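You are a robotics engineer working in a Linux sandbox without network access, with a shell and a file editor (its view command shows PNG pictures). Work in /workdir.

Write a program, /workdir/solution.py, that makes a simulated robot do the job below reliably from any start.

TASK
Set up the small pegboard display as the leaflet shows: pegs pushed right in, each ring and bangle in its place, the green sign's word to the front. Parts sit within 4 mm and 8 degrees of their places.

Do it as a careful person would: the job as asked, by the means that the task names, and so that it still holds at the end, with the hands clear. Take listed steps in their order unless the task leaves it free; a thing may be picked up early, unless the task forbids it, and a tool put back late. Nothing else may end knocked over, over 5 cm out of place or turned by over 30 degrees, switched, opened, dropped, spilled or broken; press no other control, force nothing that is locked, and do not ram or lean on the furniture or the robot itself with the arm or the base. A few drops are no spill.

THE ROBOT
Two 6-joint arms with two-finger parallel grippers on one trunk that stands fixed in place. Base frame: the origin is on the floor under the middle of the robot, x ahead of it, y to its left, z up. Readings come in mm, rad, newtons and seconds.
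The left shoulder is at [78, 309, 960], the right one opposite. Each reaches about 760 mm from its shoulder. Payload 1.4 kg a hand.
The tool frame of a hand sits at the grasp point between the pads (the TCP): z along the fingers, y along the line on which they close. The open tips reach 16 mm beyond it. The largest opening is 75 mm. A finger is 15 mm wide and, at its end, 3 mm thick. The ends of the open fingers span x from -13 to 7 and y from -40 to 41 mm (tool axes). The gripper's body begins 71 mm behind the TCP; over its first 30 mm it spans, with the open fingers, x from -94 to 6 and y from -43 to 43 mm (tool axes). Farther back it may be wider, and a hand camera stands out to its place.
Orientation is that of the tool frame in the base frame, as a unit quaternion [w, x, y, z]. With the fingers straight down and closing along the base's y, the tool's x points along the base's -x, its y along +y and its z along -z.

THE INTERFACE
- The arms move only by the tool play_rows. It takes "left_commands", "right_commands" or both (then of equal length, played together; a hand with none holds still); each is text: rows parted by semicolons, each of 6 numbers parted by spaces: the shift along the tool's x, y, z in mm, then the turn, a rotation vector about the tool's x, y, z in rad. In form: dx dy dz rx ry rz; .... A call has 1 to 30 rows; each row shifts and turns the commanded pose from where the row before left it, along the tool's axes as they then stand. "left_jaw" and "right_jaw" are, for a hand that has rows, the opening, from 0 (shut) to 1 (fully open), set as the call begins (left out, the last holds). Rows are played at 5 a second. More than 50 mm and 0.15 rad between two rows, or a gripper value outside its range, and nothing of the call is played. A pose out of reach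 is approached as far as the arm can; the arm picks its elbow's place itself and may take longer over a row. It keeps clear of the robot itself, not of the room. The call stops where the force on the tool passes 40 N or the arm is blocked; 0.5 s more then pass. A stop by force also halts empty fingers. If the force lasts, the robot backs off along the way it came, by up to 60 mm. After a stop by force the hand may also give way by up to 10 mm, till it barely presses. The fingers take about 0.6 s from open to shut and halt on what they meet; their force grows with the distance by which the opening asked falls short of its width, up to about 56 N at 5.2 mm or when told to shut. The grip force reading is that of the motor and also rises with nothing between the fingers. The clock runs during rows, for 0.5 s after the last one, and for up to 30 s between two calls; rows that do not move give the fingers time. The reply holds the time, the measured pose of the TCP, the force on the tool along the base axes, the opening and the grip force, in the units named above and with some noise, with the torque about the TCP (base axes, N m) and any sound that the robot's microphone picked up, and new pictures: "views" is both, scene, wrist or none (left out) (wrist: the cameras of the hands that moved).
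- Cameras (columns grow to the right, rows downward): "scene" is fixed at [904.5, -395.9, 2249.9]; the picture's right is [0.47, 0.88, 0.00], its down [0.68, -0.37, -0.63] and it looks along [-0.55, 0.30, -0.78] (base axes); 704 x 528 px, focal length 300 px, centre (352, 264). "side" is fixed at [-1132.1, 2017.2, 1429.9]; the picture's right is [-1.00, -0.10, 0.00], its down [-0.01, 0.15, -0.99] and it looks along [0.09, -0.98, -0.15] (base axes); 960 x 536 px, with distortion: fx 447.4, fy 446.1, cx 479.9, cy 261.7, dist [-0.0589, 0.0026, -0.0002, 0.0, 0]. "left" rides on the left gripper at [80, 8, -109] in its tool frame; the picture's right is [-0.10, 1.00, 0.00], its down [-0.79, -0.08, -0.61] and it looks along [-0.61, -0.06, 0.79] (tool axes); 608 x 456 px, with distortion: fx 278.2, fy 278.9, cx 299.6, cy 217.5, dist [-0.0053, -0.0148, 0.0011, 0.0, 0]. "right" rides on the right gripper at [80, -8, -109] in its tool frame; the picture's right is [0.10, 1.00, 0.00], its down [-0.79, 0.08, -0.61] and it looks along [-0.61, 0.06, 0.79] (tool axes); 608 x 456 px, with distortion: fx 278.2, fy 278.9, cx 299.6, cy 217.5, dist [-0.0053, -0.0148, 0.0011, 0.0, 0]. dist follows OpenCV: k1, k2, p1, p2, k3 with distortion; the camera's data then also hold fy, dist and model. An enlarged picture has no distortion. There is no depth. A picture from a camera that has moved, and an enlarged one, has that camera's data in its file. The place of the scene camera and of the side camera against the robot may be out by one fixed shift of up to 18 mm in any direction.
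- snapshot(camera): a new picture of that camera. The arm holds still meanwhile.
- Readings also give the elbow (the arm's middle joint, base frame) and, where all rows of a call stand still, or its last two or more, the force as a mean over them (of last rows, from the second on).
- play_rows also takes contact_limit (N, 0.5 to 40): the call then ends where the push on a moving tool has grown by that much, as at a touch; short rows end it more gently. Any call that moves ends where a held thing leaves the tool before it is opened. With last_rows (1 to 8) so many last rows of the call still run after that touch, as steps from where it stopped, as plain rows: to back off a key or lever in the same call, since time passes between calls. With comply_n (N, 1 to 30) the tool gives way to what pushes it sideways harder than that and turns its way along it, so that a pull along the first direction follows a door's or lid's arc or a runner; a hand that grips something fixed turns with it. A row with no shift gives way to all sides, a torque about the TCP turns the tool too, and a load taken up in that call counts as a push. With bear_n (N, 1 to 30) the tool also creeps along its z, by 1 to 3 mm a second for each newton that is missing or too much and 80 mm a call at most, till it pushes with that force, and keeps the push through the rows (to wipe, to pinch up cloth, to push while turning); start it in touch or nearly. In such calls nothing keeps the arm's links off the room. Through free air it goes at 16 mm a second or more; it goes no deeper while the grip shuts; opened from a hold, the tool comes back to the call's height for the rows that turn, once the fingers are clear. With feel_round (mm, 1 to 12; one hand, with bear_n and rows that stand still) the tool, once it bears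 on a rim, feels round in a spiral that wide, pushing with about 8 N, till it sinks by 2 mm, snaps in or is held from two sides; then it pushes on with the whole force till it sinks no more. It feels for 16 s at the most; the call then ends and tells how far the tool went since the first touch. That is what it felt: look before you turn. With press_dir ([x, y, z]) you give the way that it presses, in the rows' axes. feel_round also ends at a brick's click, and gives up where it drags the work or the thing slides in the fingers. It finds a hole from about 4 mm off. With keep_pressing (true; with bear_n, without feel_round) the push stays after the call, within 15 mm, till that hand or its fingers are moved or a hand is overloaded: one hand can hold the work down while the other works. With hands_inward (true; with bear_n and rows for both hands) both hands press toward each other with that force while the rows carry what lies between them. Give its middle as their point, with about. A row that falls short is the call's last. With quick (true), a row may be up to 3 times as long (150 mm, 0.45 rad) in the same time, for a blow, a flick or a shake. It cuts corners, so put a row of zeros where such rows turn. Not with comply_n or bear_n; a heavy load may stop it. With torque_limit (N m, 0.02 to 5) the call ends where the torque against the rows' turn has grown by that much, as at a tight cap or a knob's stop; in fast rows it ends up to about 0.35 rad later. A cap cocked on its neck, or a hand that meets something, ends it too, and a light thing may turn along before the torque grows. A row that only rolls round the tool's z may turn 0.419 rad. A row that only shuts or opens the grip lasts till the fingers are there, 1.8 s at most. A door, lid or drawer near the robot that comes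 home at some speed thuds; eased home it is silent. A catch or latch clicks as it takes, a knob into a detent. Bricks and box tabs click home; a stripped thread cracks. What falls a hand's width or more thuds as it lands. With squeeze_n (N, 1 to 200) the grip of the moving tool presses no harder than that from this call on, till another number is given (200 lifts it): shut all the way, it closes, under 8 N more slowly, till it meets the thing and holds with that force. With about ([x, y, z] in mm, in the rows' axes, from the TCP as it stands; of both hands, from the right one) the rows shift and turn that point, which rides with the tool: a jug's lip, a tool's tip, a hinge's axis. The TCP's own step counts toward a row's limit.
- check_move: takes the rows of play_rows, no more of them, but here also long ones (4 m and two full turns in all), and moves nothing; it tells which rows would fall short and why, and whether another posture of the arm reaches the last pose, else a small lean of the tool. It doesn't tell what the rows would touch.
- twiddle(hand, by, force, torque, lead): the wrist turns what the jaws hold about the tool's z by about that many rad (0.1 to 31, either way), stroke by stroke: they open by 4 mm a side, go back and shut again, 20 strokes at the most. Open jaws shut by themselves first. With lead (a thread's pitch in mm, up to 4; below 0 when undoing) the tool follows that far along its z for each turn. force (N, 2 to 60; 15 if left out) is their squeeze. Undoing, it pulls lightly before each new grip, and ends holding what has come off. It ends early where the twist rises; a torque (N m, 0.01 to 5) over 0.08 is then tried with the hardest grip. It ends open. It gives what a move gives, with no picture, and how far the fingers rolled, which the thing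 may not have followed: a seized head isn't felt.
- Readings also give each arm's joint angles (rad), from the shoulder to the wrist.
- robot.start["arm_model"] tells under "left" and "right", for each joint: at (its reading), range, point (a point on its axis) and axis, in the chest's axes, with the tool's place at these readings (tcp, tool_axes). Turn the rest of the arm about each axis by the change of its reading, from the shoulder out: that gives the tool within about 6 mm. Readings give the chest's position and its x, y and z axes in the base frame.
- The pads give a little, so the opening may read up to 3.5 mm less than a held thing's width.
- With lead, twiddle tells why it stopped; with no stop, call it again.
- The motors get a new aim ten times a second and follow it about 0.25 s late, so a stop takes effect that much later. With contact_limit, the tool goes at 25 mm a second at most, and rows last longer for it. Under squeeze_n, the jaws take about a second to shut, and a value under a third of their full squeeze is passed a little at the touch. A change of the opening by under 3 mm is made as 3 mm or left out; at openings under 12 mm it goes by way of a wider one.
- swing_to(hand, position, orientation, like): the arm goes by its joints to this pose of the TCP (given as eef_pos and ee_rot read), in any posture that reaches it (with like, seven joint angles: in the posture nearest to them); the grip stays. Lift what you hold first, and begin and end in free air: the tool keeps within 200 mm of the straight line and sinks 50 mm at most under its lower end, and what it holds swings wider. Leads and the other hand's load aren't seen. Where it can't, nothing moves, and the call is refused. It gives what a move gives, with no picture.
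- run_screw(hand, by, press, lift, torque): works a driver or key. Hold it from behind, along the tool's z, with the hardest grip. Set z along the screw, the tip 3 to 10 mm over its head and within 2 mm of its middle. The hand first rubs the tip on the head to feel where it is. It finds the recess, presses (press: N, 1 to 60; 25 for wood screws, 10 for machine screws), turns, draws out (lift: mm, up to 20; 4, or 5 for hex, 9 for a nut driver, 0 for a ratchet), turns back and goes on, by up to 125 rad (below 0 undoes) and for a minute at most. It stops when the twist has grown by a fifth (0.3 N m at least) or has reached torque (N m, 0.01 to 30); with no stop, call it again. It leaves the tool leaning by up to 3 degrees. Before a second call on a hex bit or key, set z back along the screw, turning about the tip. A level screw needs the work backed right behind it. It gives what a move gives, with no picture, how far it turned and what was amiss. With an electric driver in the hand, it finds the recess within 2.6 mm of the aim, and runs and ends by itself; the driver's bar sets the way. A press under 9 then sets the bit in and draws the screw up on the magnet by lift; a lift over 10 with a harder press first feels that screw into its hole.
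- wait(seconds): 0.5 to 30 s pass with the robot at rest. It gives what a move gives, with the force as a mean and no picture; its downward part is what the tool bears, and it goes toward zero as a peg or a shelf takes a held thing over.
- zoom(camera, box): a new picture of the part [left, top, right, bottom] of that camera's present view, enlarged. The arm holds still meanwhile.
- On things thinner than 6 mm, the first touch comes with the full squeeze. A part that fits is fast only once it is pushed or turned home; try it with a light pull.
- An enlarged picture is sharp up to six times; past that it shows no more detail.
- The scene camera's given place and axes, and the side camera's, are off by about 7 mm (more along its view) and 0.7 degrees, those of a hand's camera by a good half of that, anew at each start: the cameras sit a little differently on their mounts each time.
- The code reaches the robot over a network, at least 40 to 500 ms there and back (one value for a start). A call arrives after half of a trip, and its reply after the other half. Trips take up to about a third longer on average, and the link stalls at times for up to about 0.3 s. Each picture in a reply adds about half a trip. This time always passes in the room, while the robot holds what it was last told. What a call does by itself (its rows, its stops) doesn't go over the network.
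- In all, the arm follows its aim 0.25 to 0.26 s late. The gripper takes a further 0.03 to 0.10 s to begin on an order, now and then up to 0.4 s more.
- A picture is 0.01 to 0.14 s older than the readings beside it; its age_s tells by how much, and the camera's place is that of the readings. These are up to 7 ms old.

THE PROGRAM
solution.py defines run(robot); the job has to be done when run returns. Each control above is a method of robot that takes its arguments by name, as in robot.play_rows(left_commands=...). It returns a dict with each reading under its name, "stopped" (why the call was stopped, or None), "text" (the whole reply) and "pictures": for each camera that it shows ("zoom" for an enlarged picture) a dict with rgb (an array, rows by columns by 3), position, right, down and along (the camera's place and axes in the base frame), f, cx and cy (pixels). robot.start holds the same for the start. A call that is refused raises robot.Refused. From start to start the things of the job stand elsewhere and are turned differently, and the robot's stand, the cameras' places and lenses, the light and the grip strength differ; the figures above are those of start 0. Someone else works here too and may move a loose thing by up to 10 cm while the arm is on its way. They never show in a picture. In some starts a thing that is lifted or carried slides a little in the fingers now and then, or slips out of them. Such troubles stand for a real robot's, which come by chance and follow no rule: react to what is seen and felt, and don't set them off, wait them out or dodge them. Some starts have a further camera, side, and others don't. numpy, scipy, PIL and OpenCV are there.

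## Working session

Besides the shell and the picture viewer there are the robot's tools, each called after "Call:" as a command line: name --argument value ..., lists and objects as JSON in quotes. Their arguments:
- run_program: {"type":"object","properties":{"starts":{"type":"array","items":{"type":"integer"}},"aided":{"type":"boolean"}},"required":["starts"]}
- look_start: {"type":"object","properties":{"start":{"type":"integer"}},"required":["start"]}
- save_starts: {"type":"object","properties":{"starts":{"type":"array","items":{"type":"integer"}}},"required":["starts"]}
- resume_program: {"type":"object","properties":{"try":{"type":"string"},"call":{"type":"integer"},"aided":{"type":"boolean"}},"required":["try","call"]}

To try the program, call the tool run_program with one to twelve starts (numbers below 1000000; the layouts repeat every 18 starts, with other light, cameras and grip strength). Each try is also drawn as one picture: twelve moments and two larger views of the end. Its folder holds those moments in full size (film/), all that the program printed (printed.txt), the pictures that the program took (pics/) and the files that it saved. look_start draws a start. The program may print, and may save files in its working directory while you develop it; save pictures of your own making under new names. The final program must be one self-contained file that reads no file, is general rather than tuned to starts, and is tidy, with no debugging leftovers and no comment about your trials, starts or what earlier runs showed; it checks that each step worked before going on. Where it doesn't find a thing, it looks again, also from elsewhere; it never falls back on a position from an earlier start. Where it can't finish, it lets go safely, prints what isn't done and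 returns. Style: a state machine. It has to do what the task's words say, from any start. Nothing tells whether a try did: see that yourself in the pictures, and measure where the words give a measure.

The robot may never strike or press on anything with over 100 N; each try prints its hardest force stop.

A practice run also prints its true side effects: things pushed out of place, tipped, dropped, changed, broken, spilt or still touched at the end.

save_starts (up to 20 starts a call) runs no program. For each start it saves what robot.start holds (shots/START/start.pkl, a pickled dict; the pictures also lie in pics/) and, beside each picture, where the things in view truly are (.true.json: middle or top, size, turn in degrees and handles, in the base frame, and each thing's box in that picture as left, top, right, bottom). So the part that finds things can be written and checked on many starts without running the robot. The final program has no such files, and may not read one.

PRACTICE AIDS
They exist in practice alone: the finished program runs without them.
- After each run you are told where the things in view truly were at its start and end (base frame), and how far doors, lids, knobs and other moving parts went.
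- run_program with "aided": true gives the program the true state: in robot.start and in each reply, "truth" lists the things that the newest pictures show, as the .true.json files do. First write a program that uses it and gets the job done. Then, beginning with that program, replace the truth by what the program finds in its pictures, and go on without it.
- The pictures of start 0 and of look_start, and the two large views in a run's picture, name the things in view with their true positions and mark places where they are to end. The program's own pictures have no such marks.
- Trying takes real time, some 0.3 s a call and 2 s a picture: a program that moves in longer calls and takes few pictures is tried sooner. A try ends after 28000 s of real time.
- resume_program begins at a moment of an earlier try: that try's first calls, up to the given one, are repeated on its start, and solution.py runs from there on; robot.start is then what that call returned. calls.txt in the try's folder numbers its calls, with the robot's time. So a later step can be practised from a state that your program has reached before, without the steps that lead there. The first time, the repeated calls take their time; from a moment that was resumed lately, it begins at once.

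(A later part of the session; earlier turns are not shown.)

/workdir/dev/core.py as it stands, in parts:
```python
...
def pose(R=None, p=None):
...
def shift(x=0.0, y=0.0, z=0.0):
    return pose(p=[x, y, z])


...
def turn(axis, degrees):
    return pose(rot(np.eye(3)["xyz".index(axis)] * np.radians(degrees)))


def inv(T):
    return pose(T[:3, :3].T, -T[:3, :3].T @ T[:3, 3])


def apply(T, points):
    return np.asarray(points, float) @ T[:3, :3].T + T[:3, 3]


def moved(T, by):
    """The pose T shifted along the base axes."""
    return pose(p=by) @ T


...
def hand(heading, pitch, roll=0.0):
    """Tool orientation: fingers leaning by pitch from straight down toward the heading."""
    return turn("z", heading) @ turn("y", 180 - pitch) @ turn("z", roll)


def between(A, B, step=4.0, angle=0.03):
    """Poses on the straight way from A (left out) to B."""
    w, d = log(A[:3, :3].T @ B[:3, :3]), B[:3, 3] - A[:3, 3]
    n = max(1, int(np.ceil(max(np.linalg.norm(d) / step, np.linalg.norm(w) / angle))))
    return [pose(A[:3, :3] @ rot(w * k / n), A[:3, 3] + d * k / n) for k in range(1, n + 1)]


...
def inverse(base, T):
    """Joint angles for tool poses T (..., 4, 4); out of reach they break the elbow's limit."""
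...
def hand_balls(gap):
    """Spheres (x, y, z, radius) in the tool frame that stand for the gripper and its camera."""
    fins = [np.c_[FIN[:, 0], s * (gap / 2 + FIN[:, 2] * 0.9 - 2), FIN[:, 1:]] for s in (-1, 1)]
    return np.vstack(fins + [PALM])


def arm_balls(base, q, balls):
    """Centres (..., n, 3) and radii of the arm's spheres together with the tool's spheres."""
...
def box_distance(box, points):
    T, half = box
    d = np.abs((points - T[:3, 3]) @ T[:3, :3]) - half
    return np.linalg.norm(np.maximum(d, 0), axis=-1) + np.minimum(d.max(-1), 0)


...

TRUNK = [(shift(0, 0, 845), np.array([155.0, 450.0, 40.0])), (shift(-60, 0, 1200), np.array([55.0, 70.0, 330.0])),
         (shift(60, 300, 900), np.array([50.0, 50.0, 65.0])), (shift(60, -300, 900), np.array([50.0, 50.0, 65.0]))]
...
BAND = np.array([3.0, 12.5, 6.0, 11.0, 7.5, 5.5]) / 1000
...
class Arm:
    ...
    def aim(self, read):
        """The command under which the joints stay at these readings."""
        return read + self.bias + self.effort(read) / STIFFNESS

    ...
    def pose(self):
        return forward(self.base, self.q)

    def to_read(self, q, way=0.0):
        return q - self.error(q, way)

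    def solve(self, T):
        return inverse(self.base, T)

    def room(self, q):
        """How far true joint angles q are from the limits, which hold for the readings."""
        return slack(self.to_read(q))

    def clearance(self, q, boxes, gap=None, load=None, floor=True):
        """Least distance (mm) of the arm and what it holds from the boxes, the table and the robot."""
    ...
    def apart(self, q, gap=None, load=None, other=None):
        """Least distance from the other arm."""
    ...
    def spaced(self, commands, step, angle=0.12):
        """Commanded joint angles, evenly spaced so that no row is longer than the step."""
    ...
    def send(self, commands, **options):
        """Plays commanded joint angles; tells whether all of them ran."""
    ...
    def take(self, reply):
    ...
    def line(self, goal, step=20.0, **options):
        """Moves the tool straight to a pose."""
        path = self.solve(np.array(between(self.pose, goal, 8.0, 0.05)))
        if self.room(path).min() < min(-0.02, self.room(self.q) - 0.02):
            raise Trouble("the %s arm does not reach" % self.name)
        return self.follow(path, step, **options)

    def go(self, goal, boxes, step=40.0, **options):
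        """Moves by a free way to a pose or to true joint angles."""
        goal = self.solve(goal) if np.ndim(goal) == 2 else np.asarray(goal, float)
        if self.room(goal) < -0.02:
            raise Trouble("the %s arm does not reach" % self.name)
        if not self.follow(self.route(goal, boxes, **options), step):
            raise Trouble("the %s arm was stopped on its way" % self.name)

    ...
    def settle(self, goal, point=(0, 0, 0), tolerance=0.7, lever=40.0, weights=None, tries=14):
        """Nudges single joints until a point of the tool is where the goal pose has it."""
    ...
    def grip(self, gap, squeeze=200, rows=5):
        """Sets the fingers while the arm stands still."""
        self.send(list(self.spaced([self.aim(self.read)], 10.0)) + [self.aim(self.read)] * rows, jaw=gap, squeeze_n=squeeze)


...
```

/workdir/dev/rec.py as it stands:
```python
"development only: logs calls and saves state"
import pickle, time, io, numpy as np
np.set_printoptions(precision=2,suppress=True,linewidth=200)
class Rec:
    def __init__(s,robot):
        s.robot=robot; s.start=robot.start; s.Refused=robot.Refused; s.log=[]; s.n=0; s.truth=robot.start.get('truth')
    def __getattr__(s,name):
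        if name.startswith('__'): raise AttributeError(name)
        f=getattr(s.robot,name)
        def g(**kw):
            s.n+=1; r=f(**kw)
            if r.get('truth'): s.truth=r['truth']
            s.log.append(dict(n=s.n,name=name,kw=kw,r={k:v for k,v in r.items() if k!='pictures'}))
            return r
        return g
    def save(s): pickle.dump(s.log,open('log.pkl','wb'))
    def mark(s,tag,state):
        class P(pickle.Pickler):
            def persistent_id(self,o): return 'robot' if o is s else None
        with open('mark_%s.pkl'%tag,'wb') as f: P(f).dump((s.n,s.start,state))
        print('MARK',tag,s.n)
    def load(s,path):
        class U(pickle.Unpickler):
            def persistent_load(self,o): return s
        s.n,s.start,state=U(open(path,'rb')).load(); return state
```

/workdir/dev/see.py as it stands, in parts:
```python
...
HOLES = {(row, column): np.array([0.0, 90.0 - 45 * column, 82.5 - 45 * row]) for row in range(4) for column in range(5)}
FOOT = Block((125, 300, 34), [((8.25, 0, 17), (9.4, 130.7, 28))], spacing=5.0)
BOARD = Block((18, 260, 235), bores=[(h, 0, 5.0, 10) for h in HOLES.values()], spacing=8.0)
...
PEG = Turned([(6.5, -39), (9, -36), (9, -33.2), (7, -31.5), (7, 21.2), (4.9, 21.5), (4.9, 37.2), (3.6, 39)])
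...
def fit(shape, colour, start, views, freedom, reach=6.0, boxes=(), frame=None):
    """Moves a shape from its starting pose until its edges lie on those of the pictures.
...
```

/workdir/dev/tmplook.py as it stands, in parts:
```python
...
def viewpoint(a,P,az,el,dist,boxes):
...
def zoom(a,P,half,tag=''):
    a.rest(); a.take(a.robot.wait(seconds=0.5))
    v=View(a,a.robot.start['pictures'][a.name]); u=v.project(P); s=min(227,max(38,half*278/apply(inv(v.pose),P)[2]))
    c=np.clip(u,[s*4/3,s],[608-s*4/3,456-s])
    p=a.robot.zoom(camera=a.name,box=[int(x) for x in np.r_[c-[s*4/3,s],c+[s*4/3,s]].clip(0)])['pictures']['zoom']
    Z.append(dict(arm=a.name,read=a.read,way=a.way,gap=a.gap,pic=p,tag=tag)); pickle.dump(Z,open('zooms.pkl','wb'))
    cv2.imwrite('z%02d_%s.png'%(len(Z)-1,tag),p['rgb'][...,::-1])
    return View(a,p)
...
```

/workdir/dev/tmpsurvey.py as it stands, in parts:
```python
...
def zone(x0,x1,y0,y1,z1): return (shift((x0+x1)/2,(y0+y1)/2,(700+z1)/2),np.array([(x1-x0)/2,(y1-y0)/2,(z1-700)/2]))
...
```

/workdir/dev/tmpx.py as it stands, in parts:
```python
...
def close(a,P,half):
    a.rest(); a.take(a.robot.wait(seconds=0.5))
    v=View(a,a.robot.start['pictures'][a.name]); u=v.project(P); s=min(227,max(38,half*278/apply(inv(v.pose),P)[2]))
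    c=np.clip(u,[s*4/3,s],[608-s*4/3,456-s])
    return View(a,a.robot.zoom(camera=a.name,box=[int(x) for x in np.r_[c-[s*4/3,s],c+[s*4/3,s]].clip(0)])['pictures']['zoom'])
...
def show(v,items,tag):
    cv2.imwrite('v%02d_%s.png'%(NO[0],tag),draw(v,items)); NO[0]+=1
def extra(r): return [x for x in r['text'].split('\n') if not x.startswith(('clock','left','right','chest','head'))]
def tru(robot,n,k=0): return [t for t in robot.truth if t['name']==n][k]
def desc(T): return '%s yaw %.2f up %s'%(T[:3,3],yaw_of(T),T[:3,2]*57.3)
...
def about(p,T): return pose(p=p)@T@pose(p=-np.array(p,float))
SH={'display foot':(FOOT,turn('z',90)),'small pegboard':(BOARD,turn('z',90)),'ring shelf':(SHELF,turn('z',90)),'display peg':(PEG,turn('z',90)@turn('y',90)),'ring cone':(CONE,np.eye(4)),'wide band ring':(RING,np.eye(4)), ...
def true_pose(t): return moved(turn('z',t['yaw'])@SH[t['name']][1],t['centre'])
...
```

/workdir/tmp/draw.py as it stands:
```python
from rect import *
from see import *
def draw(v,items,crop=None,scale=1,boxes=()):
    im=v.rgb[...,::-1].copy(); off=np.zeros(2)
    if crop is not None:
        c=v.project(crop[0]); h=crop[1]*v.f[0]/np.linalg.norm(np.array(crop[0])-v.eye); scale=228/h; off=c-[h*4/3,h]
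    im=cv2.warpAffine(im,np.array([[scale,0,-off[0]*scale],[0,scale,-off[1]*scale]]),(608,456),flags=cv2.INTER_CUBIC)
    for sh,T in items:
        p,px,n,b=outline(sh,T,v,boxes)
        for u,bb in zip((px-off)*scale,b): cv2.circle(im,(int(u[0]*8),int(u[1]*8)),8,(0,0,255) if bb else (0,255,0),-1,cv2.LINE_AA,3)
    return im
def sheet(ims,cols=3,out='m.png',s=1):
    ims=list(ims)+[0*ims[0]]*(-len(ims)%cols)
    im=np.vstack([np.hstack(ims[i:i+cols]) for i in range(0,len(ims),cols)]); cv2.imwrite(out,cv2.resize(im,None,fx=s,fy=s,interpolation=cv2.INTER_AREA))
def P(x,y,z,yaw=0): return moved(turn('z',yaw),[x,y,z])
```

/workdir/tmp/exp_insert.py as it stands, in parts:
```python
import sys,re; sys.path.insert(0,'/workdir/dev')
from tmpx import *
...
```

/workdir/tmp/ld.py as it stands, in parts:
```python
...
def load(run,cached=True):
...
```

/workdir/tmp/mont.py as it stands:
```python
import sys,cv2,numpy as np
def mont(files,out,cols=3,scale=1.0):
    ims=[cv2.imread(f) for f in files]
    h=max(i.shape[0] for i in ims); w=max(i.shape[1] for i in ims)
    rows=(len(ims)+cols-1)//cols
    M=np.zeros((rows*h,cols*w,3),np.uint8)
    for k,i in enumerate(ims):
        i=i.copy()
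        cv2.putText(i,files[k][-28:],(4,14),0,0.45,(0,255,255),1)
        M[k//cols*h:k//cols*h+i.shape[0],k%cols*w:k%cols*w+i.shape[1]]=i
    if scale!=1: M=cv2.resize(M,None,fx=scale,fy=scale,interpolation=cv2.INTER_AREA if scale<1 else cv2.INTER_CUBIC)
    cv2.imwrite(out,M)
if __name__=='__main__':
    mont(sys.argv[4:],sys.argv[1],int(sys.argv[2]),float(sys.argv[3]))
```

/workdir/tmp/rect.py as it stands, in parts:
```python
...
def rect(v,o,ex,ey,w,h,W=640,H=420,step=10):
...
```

View /workdir/tmp/m.png

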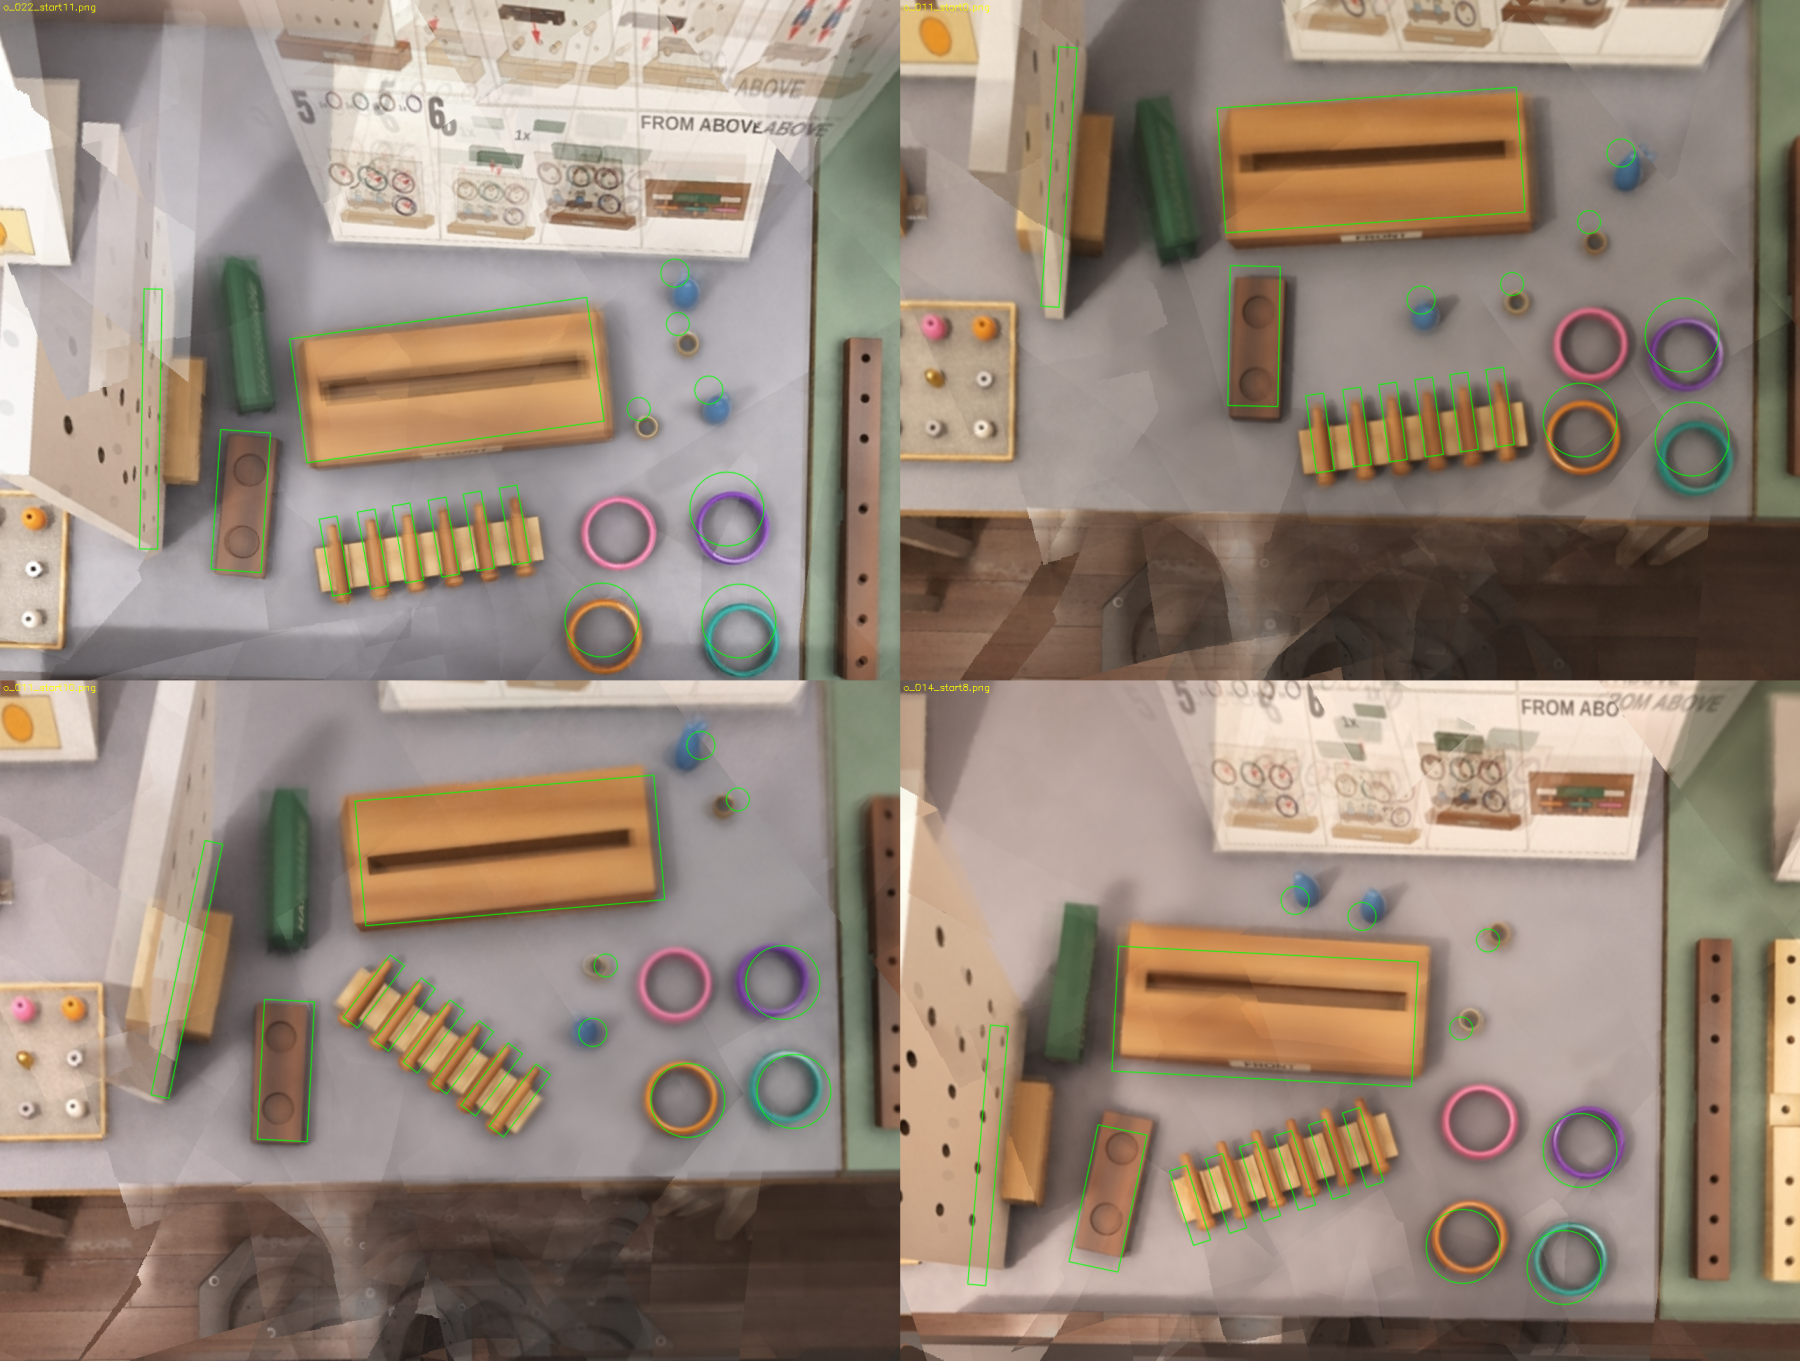

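```bash
cd /workdir; cat > solution.py <<'E'
import sys,re; sys.path.insert(0,'/workdir/dev')
from tmpx import *
def run(robot):
  robot=Rec(robot); A,V,F,H=robot.load('/workdir/runs/023_start11/mark_in.pkl'); a=A['left']; r=A['right']
  try:
    r.take(robot.wait(seconds=.5)); Bd=a.pose@H; a.load=np.zeros((0,4))
    def ok(T):
        Ts=[r.command]+between(r.command,moved(T,[400-T[0,3],0,0]),400,1)+[T]
        rows='; '.join(' '.join('%.5f'%x for x in np.r_[(inv(p)@q)[:3,3],log((inv(p)@q)[:3,:3])]) for p,q in zip(Ts,Ts[1:]))
        t=robot.check_move(right_commands=rows)['text']; return t
    for p,z,ro in((-20,762,0),(0,762,0),(10,762,0),(20,762,0),(35,762,0),(47,762,0),(35,850,0),(0,762,-90),(0,850,-90),(90,812,-90)):
        T=moved(hand(0,p,ro),[120,-100,z]); t=ok(T); m=re.search(r'short by ([\d.]+)',t); 
        xs=np.arange(100,420.); c=r.solve(np.array([moved(T,[x-120,0,0]) for x in xs])); 
        q=inverse(r.stand,np.array([moved(T,[x-120,0,0]) for x in xs])); cs,ra=arm_balls(r.stand,q,hand_balls(75)); d=(box_distance(TRUNK[0],cs[:,7:])-ra[7:]).min(-1)
        print(p,z,ro,'mine',xs[d<0].max(initial=0),t[:260].replace('\n',' '))
    pegs=[t for t in robot.truth if t['name']=='display peg']; t=min(pegs,key=lambda t:t['centre'][1])
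    P=fit(PEG,None,true_pose(t),V,(1,3,3,2,1,.1),3).pose
    B=[zone(130,1200,-1000,1000,772),(Bd,BOARD.half),(true_pose(tru(robot,'display foot')),FOOT.half)]
    def grasp(P): return moved(hand(np.degrees(np.arctan2(P[1,2],P[0,2])),5),apply(P,[0,0,-21]))@shift(0,0,-6)
    G=grasp(P); r.grip(26); print(r.clearance(r.solve(G),[]),r.room(r.solve(G)))
    r.go(moved(G,[0,0,50]),B); r.line(moved(G,[0,0,25])); v=close(r,P[:3,3],50)
    f=fit(PEG,None,P,[v],(.5,3,3,3,.5,.1),4); show(v,[(PEG,f.pose)],'peg'); P=f.pose; print(P[:3,3],P[:3,2],f.support,tru(robot,'display peg',5)); G=grasp(P)
    r.line(G,step=8); print(r.settle(G,tolerance=1)); r.grip(0,rows=8); print('gap',r.gap); G=r.pose
    r.line(moved(G,[0,0,50])); K=inv(G)@P; K[1,3]=0; print('expect',K[:3,3],K[:3,2])
    v=close(r,apply(r.pose@K,[0,0,0]),40); f=fit(PEG,None,r.pose@K,[v],(3,1.5,1,.5,2,1),4,frame=r.pose); show(v,[(PEG,f.pose)],'held'); K=inv(r.pose)@f.pose; print('held',K[:3,3],K[:3,2],f.support,f.spread)
    hole=HOLES[0,3]+[-9,0,0]
    def goal(d): return Bd@pose(p=hole+[d,0,0])@turn('x',25)@turn('y',90)@shift(0,0,-39)@inv(K)
    r.load=np.c_[apply(K,[[0,0,z] for z in(-30,-15,0,15,30)]),[8]*5]
    print(r.apart(r.solve(goal(17))),r.clearance(r.solve(goal(-30)),B),r.room(r.solve(goal(17))))
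    r.go(goal(-30),B,margin=10); r.line(goal(-8)); v=close(r,apply(Bd,hole),80); w=close(r,apply(Bd,hole),20)
    f=fit(BOARD,None,Bd,[v],(3,3,3,.5,1,1),4); Bd=f.pose; print(desc(Bd),f.support,f.spread); show(v,[(BOARD,Bd),(PEG,r.pose@K)],'hole'); show(w,[(BOARD,Bd),(PEG,r.pose@K)],'hole')
    print('settle',r.settle(goal(-3),apply(K,[0,0,39]),.5,30),apply(inv(Bd)@r.pose@K,[0,0,39])-hole)
    robot.mark('athole',(A,V,Bd,K))
  finally:
    robot.save()
E
```

```text
(no output)
```

Call:
resume_program --try "runs/023_start11" --call 134 --aided true

```text
start 11: the program ran to its end; ended at 300 s after 53 calls; force stops 0; side effects: show board is still touched; show cradle is still touched; show peg is still touched; picture: runs/025_start11/film.png
truly, at the start (base frame, mm): display foot middle [450.0, 3.0, 757.0], turned -82.0 degrees; small pegboard middle [411.0, 299.0, 865.0], turned -1.0 degrees; display peg middle [274.0, 115.0, 759.0], turned -80.0 degrees; display peg middle [281.0, 77.0, 759.0], turned -80.0 degrees; display peg middle [287.0, 42.0, 759.0], turned -80.0 degrees; display peg middle [293.0, 6.0, 759.0], turned -80.0 degrees; display peg middle [299.0, -29.0, 759.0], turned -80.0 degrees; display peg middle [305.0, -65.0, 759.0], turned -80.0 degrees; ring shelf middle [329.0, 209.0, 748.0], turned 176.0 degrees; ring cone middle [557.0, -225.0, 764.0], turned -105.0 degrees; wide band ring middle [506.0, -228.0, 744.0], turned -66.0 degrees; ring cone middle [440.0, -259.0, 764.0], turned -94.0 degrees; wide band ring middle [421.0, -189.0, 744.0], turned -80.0 degrees; resin bangle middle [321.0, -277.0, 748.0], turned -101.0 degrees; resin bangle middle [210.0, -152.0, 748.0], turned -103.0 degrees; resin bangle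 middle [209.0, -289.0, 748.0], turned -86.0 degrees
truly, at the end (base frame, mm): display foot middle [439.0, 8.0, 757.0], turned -82.0 degrees; small pegboard middle [448.0, 9.0, 864.0], turned -82.0 degrees; display peg middle [377.0, 120.0, 1019.0], turned -81.0 degrees; display peg middle [382.0, 88.0, 1005.0], turned -81.0 degrees; display peg middle [376.0, 46.0, 993.0], turned -62.0 degrees; display peg middle [389.0, 22.0, 975.0], turned -81.0 degrees; display peg middle [397.0, -10.0, 960.0], turned -81.0 degrees; display peg middle [402.0, -42.0, 946.0], turned -81.0 degrees; ring shelf middle [329.0, 209.0, 748.0], turned 176.0 degrees; ring cone middle [557.0, -225.0, 764.0], turned -105.0 degrees; wide band ring middle [506.0, -228.0, 744.0], turned -66.0 degrees; ring cone middle [440.0, -259.0, 764.0], turned -94.0 degrees; wide band ring middle [421.0, -189.0, 744.0], turned -80.0 degrees; resin bangle middle [321.0, -277.0, 748.0], turned -101.0 degrees; resin bangle middle [210.0, -152.0, 748.0], turned -103.0 degrees; resin bangle middle [209.0, -289.0, 748.0], turned -86.0 degrees
-20 762 0 mine 179.0 right hand would fall short: row 3 (row 3: the arm would meet the robot's body; short by 42.0 mm and 0.0 rad; no clear posture reaches the last pose from here)
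0 762 0 mine 274.0 right hand would fall short: row 3 (row 3: the arm would meet the robot's body; short by 51.0 mm and 0.0 rad; no clear posture reaches the last pose from here)
10 762 0 mine 295.0 right hand would fall short: row 2 (row 2: the arm would meet the robot's body; short by 159.0 mm and 0.0 rad; no clear posture reaches the last pose from here)
20 762 0 mine 312.0 right hand would fall short: row 2 (row 2: the arm would meet the robot's body; short by 182.0 mm and 0.0 rad; no clear posture reaches the last pose from here)
35 762 0 mine 329.0 right hand would fall short: row 2 (row 2: the arm would meet the robot's body; short by 199.0 mm and 0.0 rad; no clear posture reaches the last pose from here)
47 762 0 mine 288.0 right hand would fall short: row 2 (row 2: the arm would meet the robot's body; short by 202.0 mm and 0.0 rad; no clear posture reaches the last pose from here)
35 850 0 mine 325.0 right hand would fall short: row 2 (row 2: the arm would meet the robot's body; short by 59.0 mm and 0.0 rad; no clear posture reaches the last pose from here)
0 762 -90 mine 213.0 right hand would fall short: row 3 (row 3: the arm would meet the other arm; short by 259.0 mm and 0.0 rad; no clear posture reaches the last pose from here)
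0 850 -90 mine 207.0 right hand would fall short: row 3 (row 3: the arm would meet the robot's body; short by 90.0 mm and 0.0 rad; no clear posture reaches the last pose from here)
90 812 -90 mine 405.0 right hand would fall short: row 3, 4 (row 3: the arm would meet the robot's body; short by 26.0 mm and 0.419 rad; no clear posture reaches the last pose from here)
-9.874043282944257 0.975315659139341
[306.04 -63.83 759.37] [ 0.99  0.17 -0.  ] 0.8941176470588236 {'name': 'display peg', 'centre': [305.0, -65.0, 759.0], 'size': [18.0, 18.0, 78.0], 'yaw': -80.0, 'tilt': 90, 'foot_top_z': [748.0, 769.0]}
0.973049704751129
gap 21.6
expect [-20.74   0.     9.58] [-1.   -0.    0.09]
held [-20.76  -0.35   9.97] [-1.   -0.    0.09] 0.9014084507042254 [0.23 0.08 0.52 0.5  0.32 0.09]
42.94914292862776 22.86515455837126 0.5364414856834102
[450.27   9.31 864.29] yaw 7.99 up [ 0.68 -0.09 57.3 ] 0.5967741935483871 [0.16 0.1  0.19 0.08 0.13 0.09]
settle 3.49380866142017 [-6.28  1.08 -0.14]
MARK athole 187
```

```bash
cd /workdir/runs/025_start11; python ../../tmp/mont.py ../../tmp/m.png 2 1 v00_peg.png v01_held.png v02_hole.png film/11*.png
```

```text
(no output)
```

View /workdir/tmp/m.png

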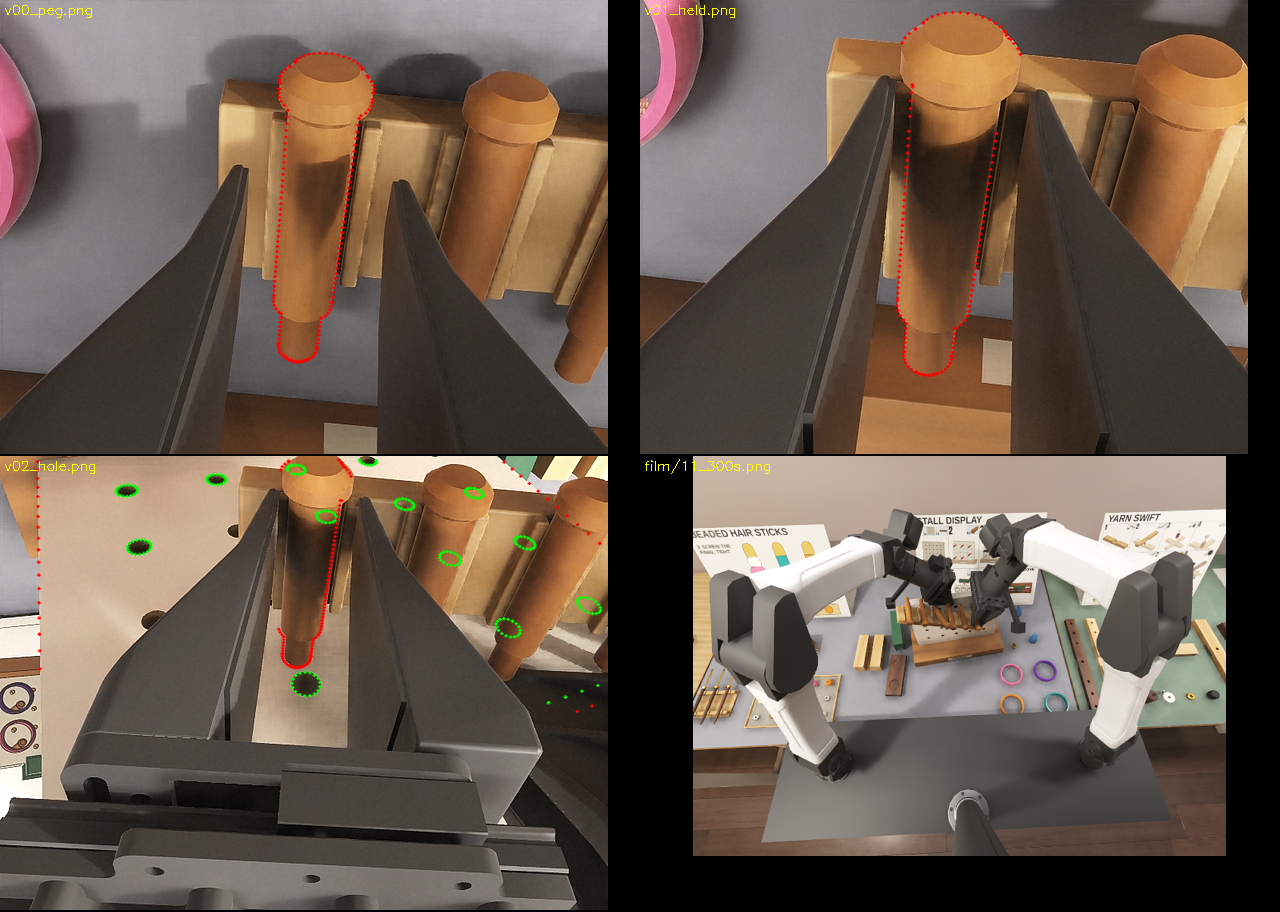

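```bash
cd /workdir
cat > solution.py <<'E'
import sys,re; sys.path.insert(0,'/workdir/dev')
from tmpx import *
from rect import rect,ax
def run(robot):
  robot=Rec(robot); A,V,F,H=robot.load('/workdir/runs/023_start11/mark_in.pkl'); a=A['left']; r=A['right']
  try:
    r.take(robot.wait(seconds=.5)); Bd=a.pose@H; a.load=np.zeros((0,4))
    def ok(S,T):
        Ts=[r.command,S,T]
        rows='; '.join(' '.join('%.5f'%x for x in np.r_[(inv(p)@q)[:3,3],log((inv(p)@q)[:3,:3])]) for p,q in zip(Ts,Ts[1:]))
        return robot.check_move(right_commands=rows)['text']
    for p,ro,s,e in((0,0,(120,-80,950),(120,-80,750)),(0,0,(145,-80,950),(145,-80,750)),(0,0,(160,-80,950),(160,-80,750)),(20,0,(220,-80,950),(220,-80,750)),(0,0,(220,-80,950),(220,-80,700)),(0,0,(260,-80,950),(260,-80,700)),(0,0,(260,-80,850),(100,-80,850)),(0,0,(260,-80,820),(100,-80,820)),(40,0,(400,-80,720),(200,-80,720)),(0,0,(260,-480,800),(100,-480,800)),(0,0,(260,-300,800),(100,-300,800))):
        h=hand(0,p,ro); print(p,s,e,ok(moved(h,s),moved(h,e))[30:130].replace('\n',' '))
    pegs=[t for t in robot.truth if t['name']=='display peg']; t=min(pegs,key=lambda t:t['centre'][1])
    P=fit(PEG,None,true_pose(t),V,(1,3,3,2,1,.1),3).pose
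    B=[zone(130,1200,-1000,1000,790),(Bd,BOARD.half),(true_pose(tru(robot,'display foot')),FOOT.half)]
    vs=[]
    for az,el in((100,20),(60,35),(100,60)):
        q=viewpoint(r,P[:3,3],az,el,200,B); r.go(q,B); vs.append(close(r,P[:3,3],45))
    P=fit(PEG,None,P,vs,(1,3,3,2,1,.1),3).pose; d=P[:3,2]; s=np.cross(UP,d)
    for v in vs: show(v,[(PEG,P)],'side')
    ims=[rect(vs[0],P[:3,3]-11*s,d,UP,90,50,step=5),rect(vs[1],P[:3,3]-11*s,d,UP,90,50,step=5),rect(vs[2],P[:3,3]-[0,0,7],d,s,90,50,step=5),rect(vs[0],P[:3,3],d,UP,90,50,step=5)]
    cv2.imwrite('r.png',np.vstack([np.hstack(ims[:2]),np.hstack(ims[2:])]))
  finally:
    robot.save()
E
```

```text
(no output)
```

Call:
resume_program --try "runs/023_start11" --call 134 --aided true

```text
start 11: the program ran to its end; ended at 271 s after 24 calls; force stops 0; side effects: show board is still touched; picture: runs/026_start11/film.png
truly, at the start (base frame, mm): display foot middle [450.0, 3.0, 757.0], turned -82.0 degrees; small pegboard middle [411.0, 299.0, 865.0], turned -1.0 degrees; display peg middle [274.0, 115.0, 759.0], turned -80.0 degrees; display peg middle [281.0, 77.0, 759.0], turned -80.0 degrees; display peg middle [287.0, 42.0, 759.0], turned -80.0 degrees; display peg middle [293.0, 6.0, 759.0], turned -80.0 degrees; display peg middle [299.0, -29.0, 759.0], turned -80.0 degrees; display peg middle [305.0, -65.0, 759.0], turned -80.0 degrees; ring shelf middle [329.0, 209.0, 748.0], turned 176.0 degrees; ring cone middle [557.0, -225.0, 764.0], turned -105.0 degrees; wide band ring middle [506.0, -228.0, 744.0], turned -66.0 degrees; ring cone middle [440.0, -259.0, 764.0], turned -94.0 degrees; wide band ring middle [421.0, -189.0, 744.0], turned -80.0 degrees; resin bangle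 middle [321.0, -277.0, 748.0], turned -101.0 degrees; resin bangle middle [210.0, -152.0, 748.0], turned -103.0 degrees; resin bangle middle [209.0, -289.0, 748.0], turned -86.0 degrees
truly, at the end (base frame, mm): display foot middle [439.0, 8.0, 757.0], turned -82.0 degrees; small pegboard middle [449.0, 9.0, 864.0], turned -82.0 degrees; display peg middle [274.0, 115.0, 759.0], turned -80.0 degrees; display peg middle [281.0, 77.0, 759.0], turned -80.0 degrees; display peg middle [287.0, 42.0, 759.0], turned -80.0 degrees; display peg middle [293.0, 6.0, 759.0], turned -80.0 degrees; display peg middle [299.0, -29.0, 759.0], turned -80.0 degrees; display peg middle [305.0, -65.0, 759.0], turned -80.0 degrees; ring shelf middle [329.0, 209.0, 748.0], turned 176.0 degrees; ring cone middle [557.0, -225.0, 764.0], turned -105.0 degrees; wide band ring middle [506.0, -228.0, 744.0], turned -66.0 degrees; ring cone middle [440.0, -259.0, 764.0], turned -94.0 degrees; resin bangle middle [321.0, -277.0, 748.0], turned -101.0 degrees; resin bangle middle [210.0, -152.0, 748.0], turned -103.0 degrees; resin bangle middle [209.0, -289.0, 748.0], turned -86.0 degrees; resin bangle middle [313.0, -164.0, 748.0], turned -87.0 degrees
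0 (120, -80, 950) (120, -80, 750) ow 2 (row 2: the arm would meet the robot's body; short by 127.0 mm and 0.0 rad; no clear posture re
0 (145, -80, 950) (145, -80, 750) ow 2 (row 2: the arm would meet the robot's body; short by 127.0 mm and 0.0 rad; no clear posture re
0 (160, -80, 950) (160, -80, 750) ow 2 (row 2: the arm would meet the robot's body; short by 127.0 mm and 0.0 rad; no clear posture re
20 (220, -80, 950) (220, -80, 750) ow 2 (row 2: the arm would meet the robot's body; short by 42.0 mm and 0.0 rad; no clear posture rea
0 (220, -80, 950) (220, -80, 700) ow 2 (row 2: the arm would meet the robot's body; short by 54.0 mm and 0.0 rad; no clear posture rea
0 (260, -80, 950) (260, -80, 700) ow 2 (row 2: the arm would meet the robot's body; short by 42.0 mm and 0.0 rad; no clear posture rea
0 (260, -80, 850) (100, -80, 850) ow 2 (row 2: the arm would meet the robot's body; short by 71.0 mm and 0.0 rad; no clear posture rea
0 (260, -80, 820) (100, -80, 820) ow 2 (row 2: the arm would meet the robot's body; short by 71.0 mm and 0.0 rad; no clear posture rea
40 (400, -80, 720) (200, -80, 720) ow 2 (row 2: the arm would meet the robot's body; short by 75.0 mm and 0.0 rad; no clear posture rea
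0 (260, -480, 800) (100, -480, 800) ow 2 (row 2: the arm would meet the robot's body; short by 71.0 mm and 0.0 rad; no clear posture rea
0 (260, -300, 800) (100, -300, 800) ow 2 (row 2: the arm would meet the robot's body; short by 118.0 mm and 0.0 rad; no clear posture re
```

View /workdir/runs/026_start11/r.png

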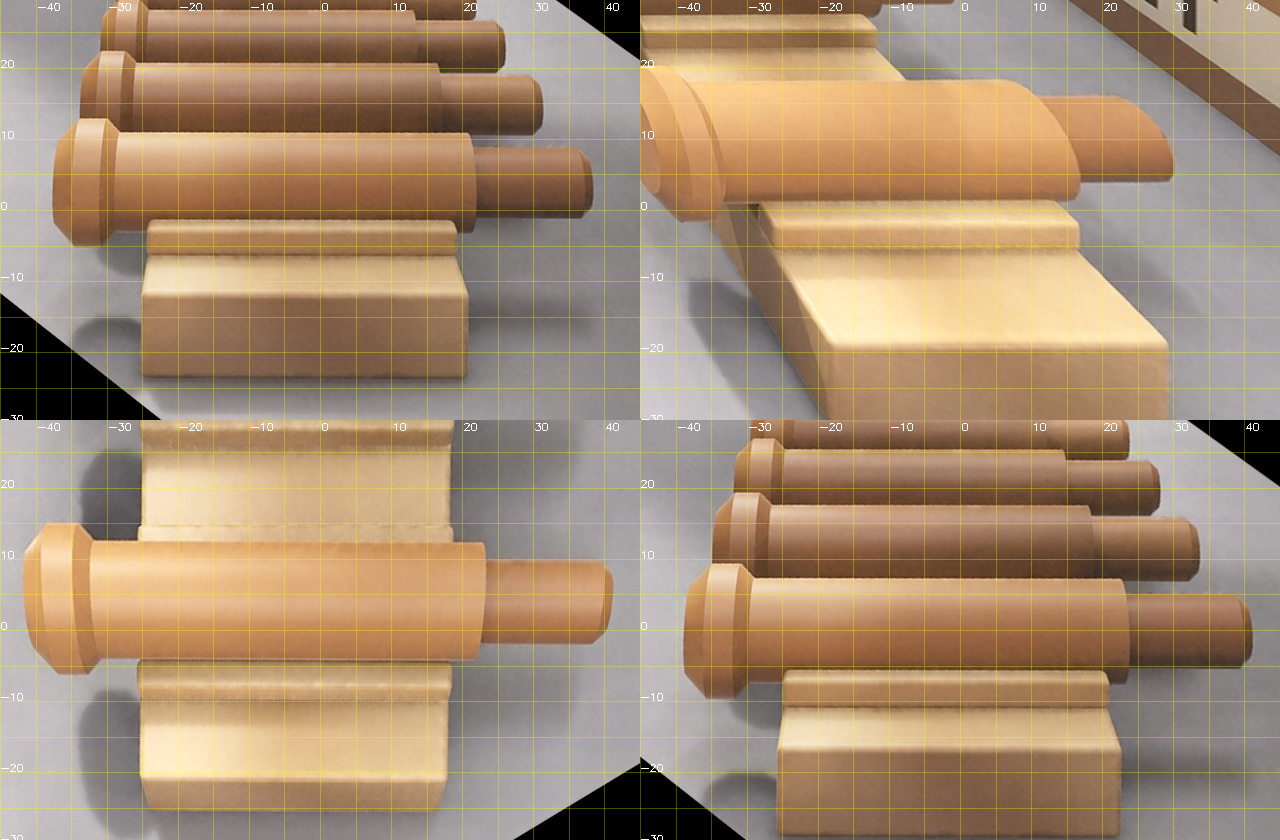

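```bash
cd /workdir
python - <<'E'
import re
s=open('/workdir/dev/core.py').read()
s=s.replace("(shift(0, 0, 845), np.array([155.0, 450.0, 40.0]))","(shift(0, 0, 830), np.array([162.0, 520.0, 28.0]))")
open('/workdir/dev/core.py','w').write(s)
E
cat > solution.py <<'E'
import sys,re; sys.path.insert(0,'/workdir/dev')
from tmpx import *
def run(robot):
  robot=Rec(robot); A,V,F,H=robot.load('/workdir/runs/023_start11/mark_in.pkl'); a=A['left']; r=A['right']
  try:
    r.take(robot.wait(seconds=.5)); Bd=a.pose@H; a.load=np.zeros((0,4))
    pegs=[t for t in robot.truth if t['name']=='display peg']; t=min(pegs,key=lambda t:t['centre'][1])
    P=fit(PEG,None,true_pose(t),V,(1,3,3,2,1,.1),3).pose
    B=[zone(130,1200,-1000,1000,772),(Bd,BOARD.half),(true_pose(tru(robot,'display foot')),FOOT.half)]
    def grasp(P): return moved(hand(np.degrees(np.arctan2(P[1,2],P[0,2])),0),apply(P,[0,0,-15]))@shift(0,0,-14)
    G=grasp(P); r.grip(26); print(r.clearance(r.solve(G),[]),r.room(r.solve(G)))
    r.go(moved(G,[0,0,50]),B); r.line(moved(G,[0,0,20])); v=close(r,P[:3,3],50)
    f=fit(PEG,None,P,[v],(.5,3,3,3,.5,.1),4); show(v,[(PEG,f.pose)],'peg'); P=f.pose; print(P[:3,3],P[:3,2],f.support,tru(robot,'display peg',5)); G=grasp(P)
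    r.line(G,step=8); print(r.settle(G,tolerance=.7,weights=np.diag([.3,.5,1.5])),(r.pose-G)[:3,3]); r.grip(0,rows=8); print('gap',r.gap); G=r.pose
    assert r.gap<15
    r.line(moved(G,[0,0,50])); K=inv(G)@P; K[1,3]=0; print('expect',K[:3,3],K[:3,2])
    v=close(r,apply(r.pose@K,[0,0,0]),40); f=fit(PEG,None,r.pose@K,[v],(3,1.5,1,.5,2,1),4,frame=r.pose); show(v,[(PEG,f.pose)],'held'); K=inv(r.pose)@f.pose; print('held',K[:3,3],K[:3,2],f.support,f.spread)
    hole=HOLES[0,3]+[-9,0,0]
    def goal(d): return Bd@pose(p=hole+[d,0,0])@turn('x',25)@turn('y',90)@shift(0,0,-39)@inv(K)
    r.load=np.c_[apply(K,[[0,0,z] for z in(-30,-15,0,15,30)]),[8]*5]
    print(r.apart(r.solve(goal(17))),r.clearance(r.solve(goal(-30)),B),r.room(r.solve(goal(17))))
    r.go(goal(-30),B,margin=10); r.line(goal(-8)); v=close(r,apply(Bd,hole),80); w=close(r,apply(Bd,hole),20)
    f=fit(BOARD,None,Bd,[v],(3,3,3,.5,1,1),4); Bd=f.pose; print(desc(Bd),f.support,f.spread); show(v,[(BOARD,Bd),(PEG,r.pose@K)],'hole'); show(w,[(BOARD,Bd),(PEG,r.pose@K)],'hole')
    tip=apply(K,[0,0,39]); print('settle',r.settle(goal(-2),tip,.5,30),apply(inv(Bd)@r.pose@K,[0,0,39])-hole)
    robot.mark('athole',(A,V,Bd,K))
    n=Bd[:3,0]; HB=inv(a.pose)@Bd; a0=a.to_read(a.q)
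    def rep(tag):
        t=max([t for t in robot.truth if t['name']=='display peg'],key=lambda t:t['centre'][2]); b=tru(robot,'small pegboard')
        print(tag,'tip',apply(inv(Bd)@r.pose,tip)-hole,'rel',apply(inv(a.pose@HB)@r.pose,tip)-hole,'F',r.force,a.force,t['centre'],t['tilt'],b['centre'],b['tilt'],r.gap,[x for x in extra(r.reply) if 'allow' not in x])
    for d in (2,6,10,14,18,22):
        r.send(r.spaced([r.aim(r.to_read(r.solve(goal(d))))+BAND*.5*np.sign(r.solve(goal(d))-r.solve(goal(d-4)))],4)); r.take(robot.zoom(camera='right',box=[200,100,400,250]) and robot.wait(seconds=.5)); rep(d)
    show(close(r,apply(Bd,hole),40),[],'loose')
    for f in (2,4,6,9,12,16,20,25):
        r.forces['push']=(tip,n*f); a.forces={'push':(apply(HB,[0,20,105]),-n*f)}
        L=a.rows([a.aim(a0)]*3); c0=inverse(r.stand,r.command); c1=r.aim(r.to_read(r.solve(goal(19))))
        try: r.take(robot.play_rows(left_commands=L,right_commands=r.rows([(c0+c1)/2,c1,c1])))
        except robot.Refused as e: print(e); break
        robot.zoom(camera='right',box=[200,100,400,250]); rep('F%d'%f)
  finally:
    robot.save()
E
```

```text
(no output)
```

Call:
resume_program --try "runs/023_start11" --call 134 --aided true

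```text
start 11: the program ran to its end; ended at 324 s after 73 calls; force stops 0; side effects: show board is still touched; show peg is still touched; picture: runs/027_start11/film.png
truly, at the start (base frame, mm): display foot middle [450.0, 3.0, 757.0], turned -82.0 degrees; small pegboard middle [411.0, 299.0, 865.0], turned -1.0 degrees; display peg middle [274.0, 115.0, 759.0], turned -80.0 degrees; display peg middle [281.0, 77.0, 759.0], turned -80.0 degrees; display peg middle [287.0, 42.0, 759.0], turned -80.0 degrees; display peg middle [293.0, 6.0, 759.0], turned -80.0 degrees; display peg middle [299.0, -29.0, 759.0], turned -80.0 degrees; display peg middle [305.0, -65.0, 759.0], turned -80.0 degrees; ring shelf middle [329.0, 209.0, 748.0], turned 176.0 degrees; ring cone middle [557.0, -225.0, 764.0], turned -105.0 degrees; wide band ring middle [506.0, -228.0, 744.0], turned -66.0 degrees; ring cone middle [440.0, -259.0, 764.0], turned -94.0 degrees; wide band ring middle [421.0, -189.0, 744.0], turned -80.0 degrees; resin bangle middle [321.0, -277.0, 748.0], turned -101.0 degrees; resin bangle middle [210.0, -152.0, 748.0], turned -103.0 degrees; resin bangle middle [209.0, -289.0, 748.0], turned -86.0 degrees
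truly, at the end (base frame, mm): display foot middle [447.0, 8.0, 757.0], turned -78.0 degrees; small pegboard middle [456.0, 9.0, 864.0], turned -78.0 degrees; display peg middle [274.0, 115.0, 759.0], turned -80.0 degrees; display peg middle [281.0, 77.0, 759.0], turned -80.0 degrees; display peg middle [287.0, 42.0, 759.0], turned -80.0 degrees; display peg middle [293.0, 6.0, 759.0], turned -80.0 degrees; display peg middle [299.0, -29.0, 759.0], turned -80.0 degrees; display peg middle [433.0, -41.0, 948.0], turned -82.0 degrees; ring shelf middle [329.0, 209.0, 748.0], turned 176.0 degrees; ring cone middle [557.0, -225.0, 764.0], turned -105.0 degrees; wide band ring middle [506.0, -228.0, 744.0], turned -66.0 degrees; ring cone middle [440.0, -259.0, 764.0], turned -94.0 degrees; wide band ring middle [421.0, -189.0, 744.0], turned -80.0 degrees; resin bangle middle [321.0, -277.0, 748.0], turned -101.0 degrees; resin bangle middle [210.0, -152.0, 748.0], turned -103.0 degrees; resin bangle middle [209.0, -289.0, 748.0], turned -86.0 degrees
pect [-14.03   0.    13.45] [-1. -0.  0.]
held [-14.4    0.84  13.55] [-1. -0.  0.] 0.7272727272727273 [0.19 0.15 0.6  0.5  0.44 0.24]
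42.94037587638043 19.63080600092745 0.36167081432880854
[449.69   9.04 863.58] yaw 8.04 up [ 0.88  0.07 57.29] 0.8762214983713354 [0.11 0.09 0.16 0.08 0.09 0.07]
settle 0.4473405468267738 [-1.94  0.09  0.14]
MARK athole 170
2 tip [0.44 0.72 1.11] rel [0.44 0.72 1.11] F [-5.52 -1.82 -1.62] [ 0.54 -0.5   1.02] [408.0, -41.0, 948.0] 89 [448.0, 9.0, 864.0] 1 12.4 []
6 tip [1.29 0.29 0.55] rel [1.29 0.29 0.55] F [-6.47 -1.83 -2.41] [ 1.1  -0.26  0.92] [409.0, -42.0, 947.0] 88 [448.0, 9.0, 864.0] 1 12.4 []
10 tip [ 3.89 -0.12  0.4 ] rel [ 3.9  -0.15  0.4 ] F [-6.99 -2.15 -2.19] [ 0.96 -0.53  0.79] [412.0, -41.0, 947.0] 88 [449.0, 9.0, 864.0] 1 12.4 []
14 tip [ 4.   -0.31  0.33] rel [ 4.01 -0.34  0.34] F [-7.52 -2.23 -2.01] [ 1.42 -0.71  0.66] [412.0, -41.0, 948.0] 87 [449.0, 9.0, 864.0] 1 12.4 []
18 tip [ 3.92 -0.41  0.09] rel [ 3.93 -0.43  0.09] F [-8.57 -2.28 -1.56] [ 1.29 -0.76  0.83] [411.0, -41.0, 949.0] 86 [449.0, 9.0, 864.0] 1 12.4 []
22 tip [ 4.13 -0.76  0.25] rel [ 4.1  -0.77  0.25] F [-9.22 -1.93 -1.52] [ 1.83 -0.63  1.03] [411.0, -42.0, 949.0] 85 [449.0, 9.0, 864.0] 1 12.4 []
F2 tip [ 4.24 -0.68  0.74] rel [ 3.98 -1.06  0.7 ] F [-1.5  1.3  3.2] [ 5.  -1.1  1.1] [411.0, -42.0, 949.0] 86 [449.0, 9.0, 864.0] 1 12.4 []
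F4 tip [ 5.72 -0.4   1.23] rel [ 4.37 -0.79  0.85] F [-2.2  1.5  2.7] [ 4.4  0.2 -1. ] [413.0, -41.0, 949.0] 86 [449.0, 10.0, 864.0] 1 12.4 []
F6 tip [ 9.47 -0.55  1.72] rel [ 7.34 -1.22  1.84] F [-6.1 -0.1  2.9] [ 6.1  0.1 -0.6] [416.0, -40.0, 949.0] 85 [450.0, 10.0, 864.0] 1 12.4 []
F9 tip [11.81 -1.49  2.11] rel [ 9.92 -2.98  3.08] F [-8.6 -0.2  3.2] [ 8.   1.1 -1.5] [419.0, -40.0, 949.0] 85 [451.0, 10.0, 864.0] 1 12.4 []
F12 tip [12.25 -2.13  2.24] rel [10.41 -4.    3.59] F [-8.9  0.3  3. ] [10.6  0.7 -1.4] [419.0, -40.0, 949.0] 85 [451.0, 10.0, 864.0] 1 12.4 []
F16 tip [15.24 -2.84  2.25] rel [11.82 -5.51  4.15] F [-13.7  -1.    2.5] [14.6  1.3 -0.8] [423.0, -39.0, 949.0] 86 [452.0, 11.0, 864.0] 1 12.4 []
F20 tip [22.67 -3.16  3.05] rel [15.96 -6.74  5.06] F [-19.9  -2.8   0.1] [22.3 -0.8  0.9] [430.0, -38.0, 948.0] 87 [455.0, 12.0, 864.0] 1 12.4 []
F25 tip [18.69 -1.25  3.51] rel [ 1.51 -2.12  3.55] F [-0.5  1.1  2.6] [ 1.7 -1.1  0.4] [433.0, -41.0, 948.0] 87 [456.0, 9.0, 864.0] 1 12.4 ['stops so far: 1', 'stopped in row 3 (right hand): the arm was blocked; the commanded pose is now the measured one']
```

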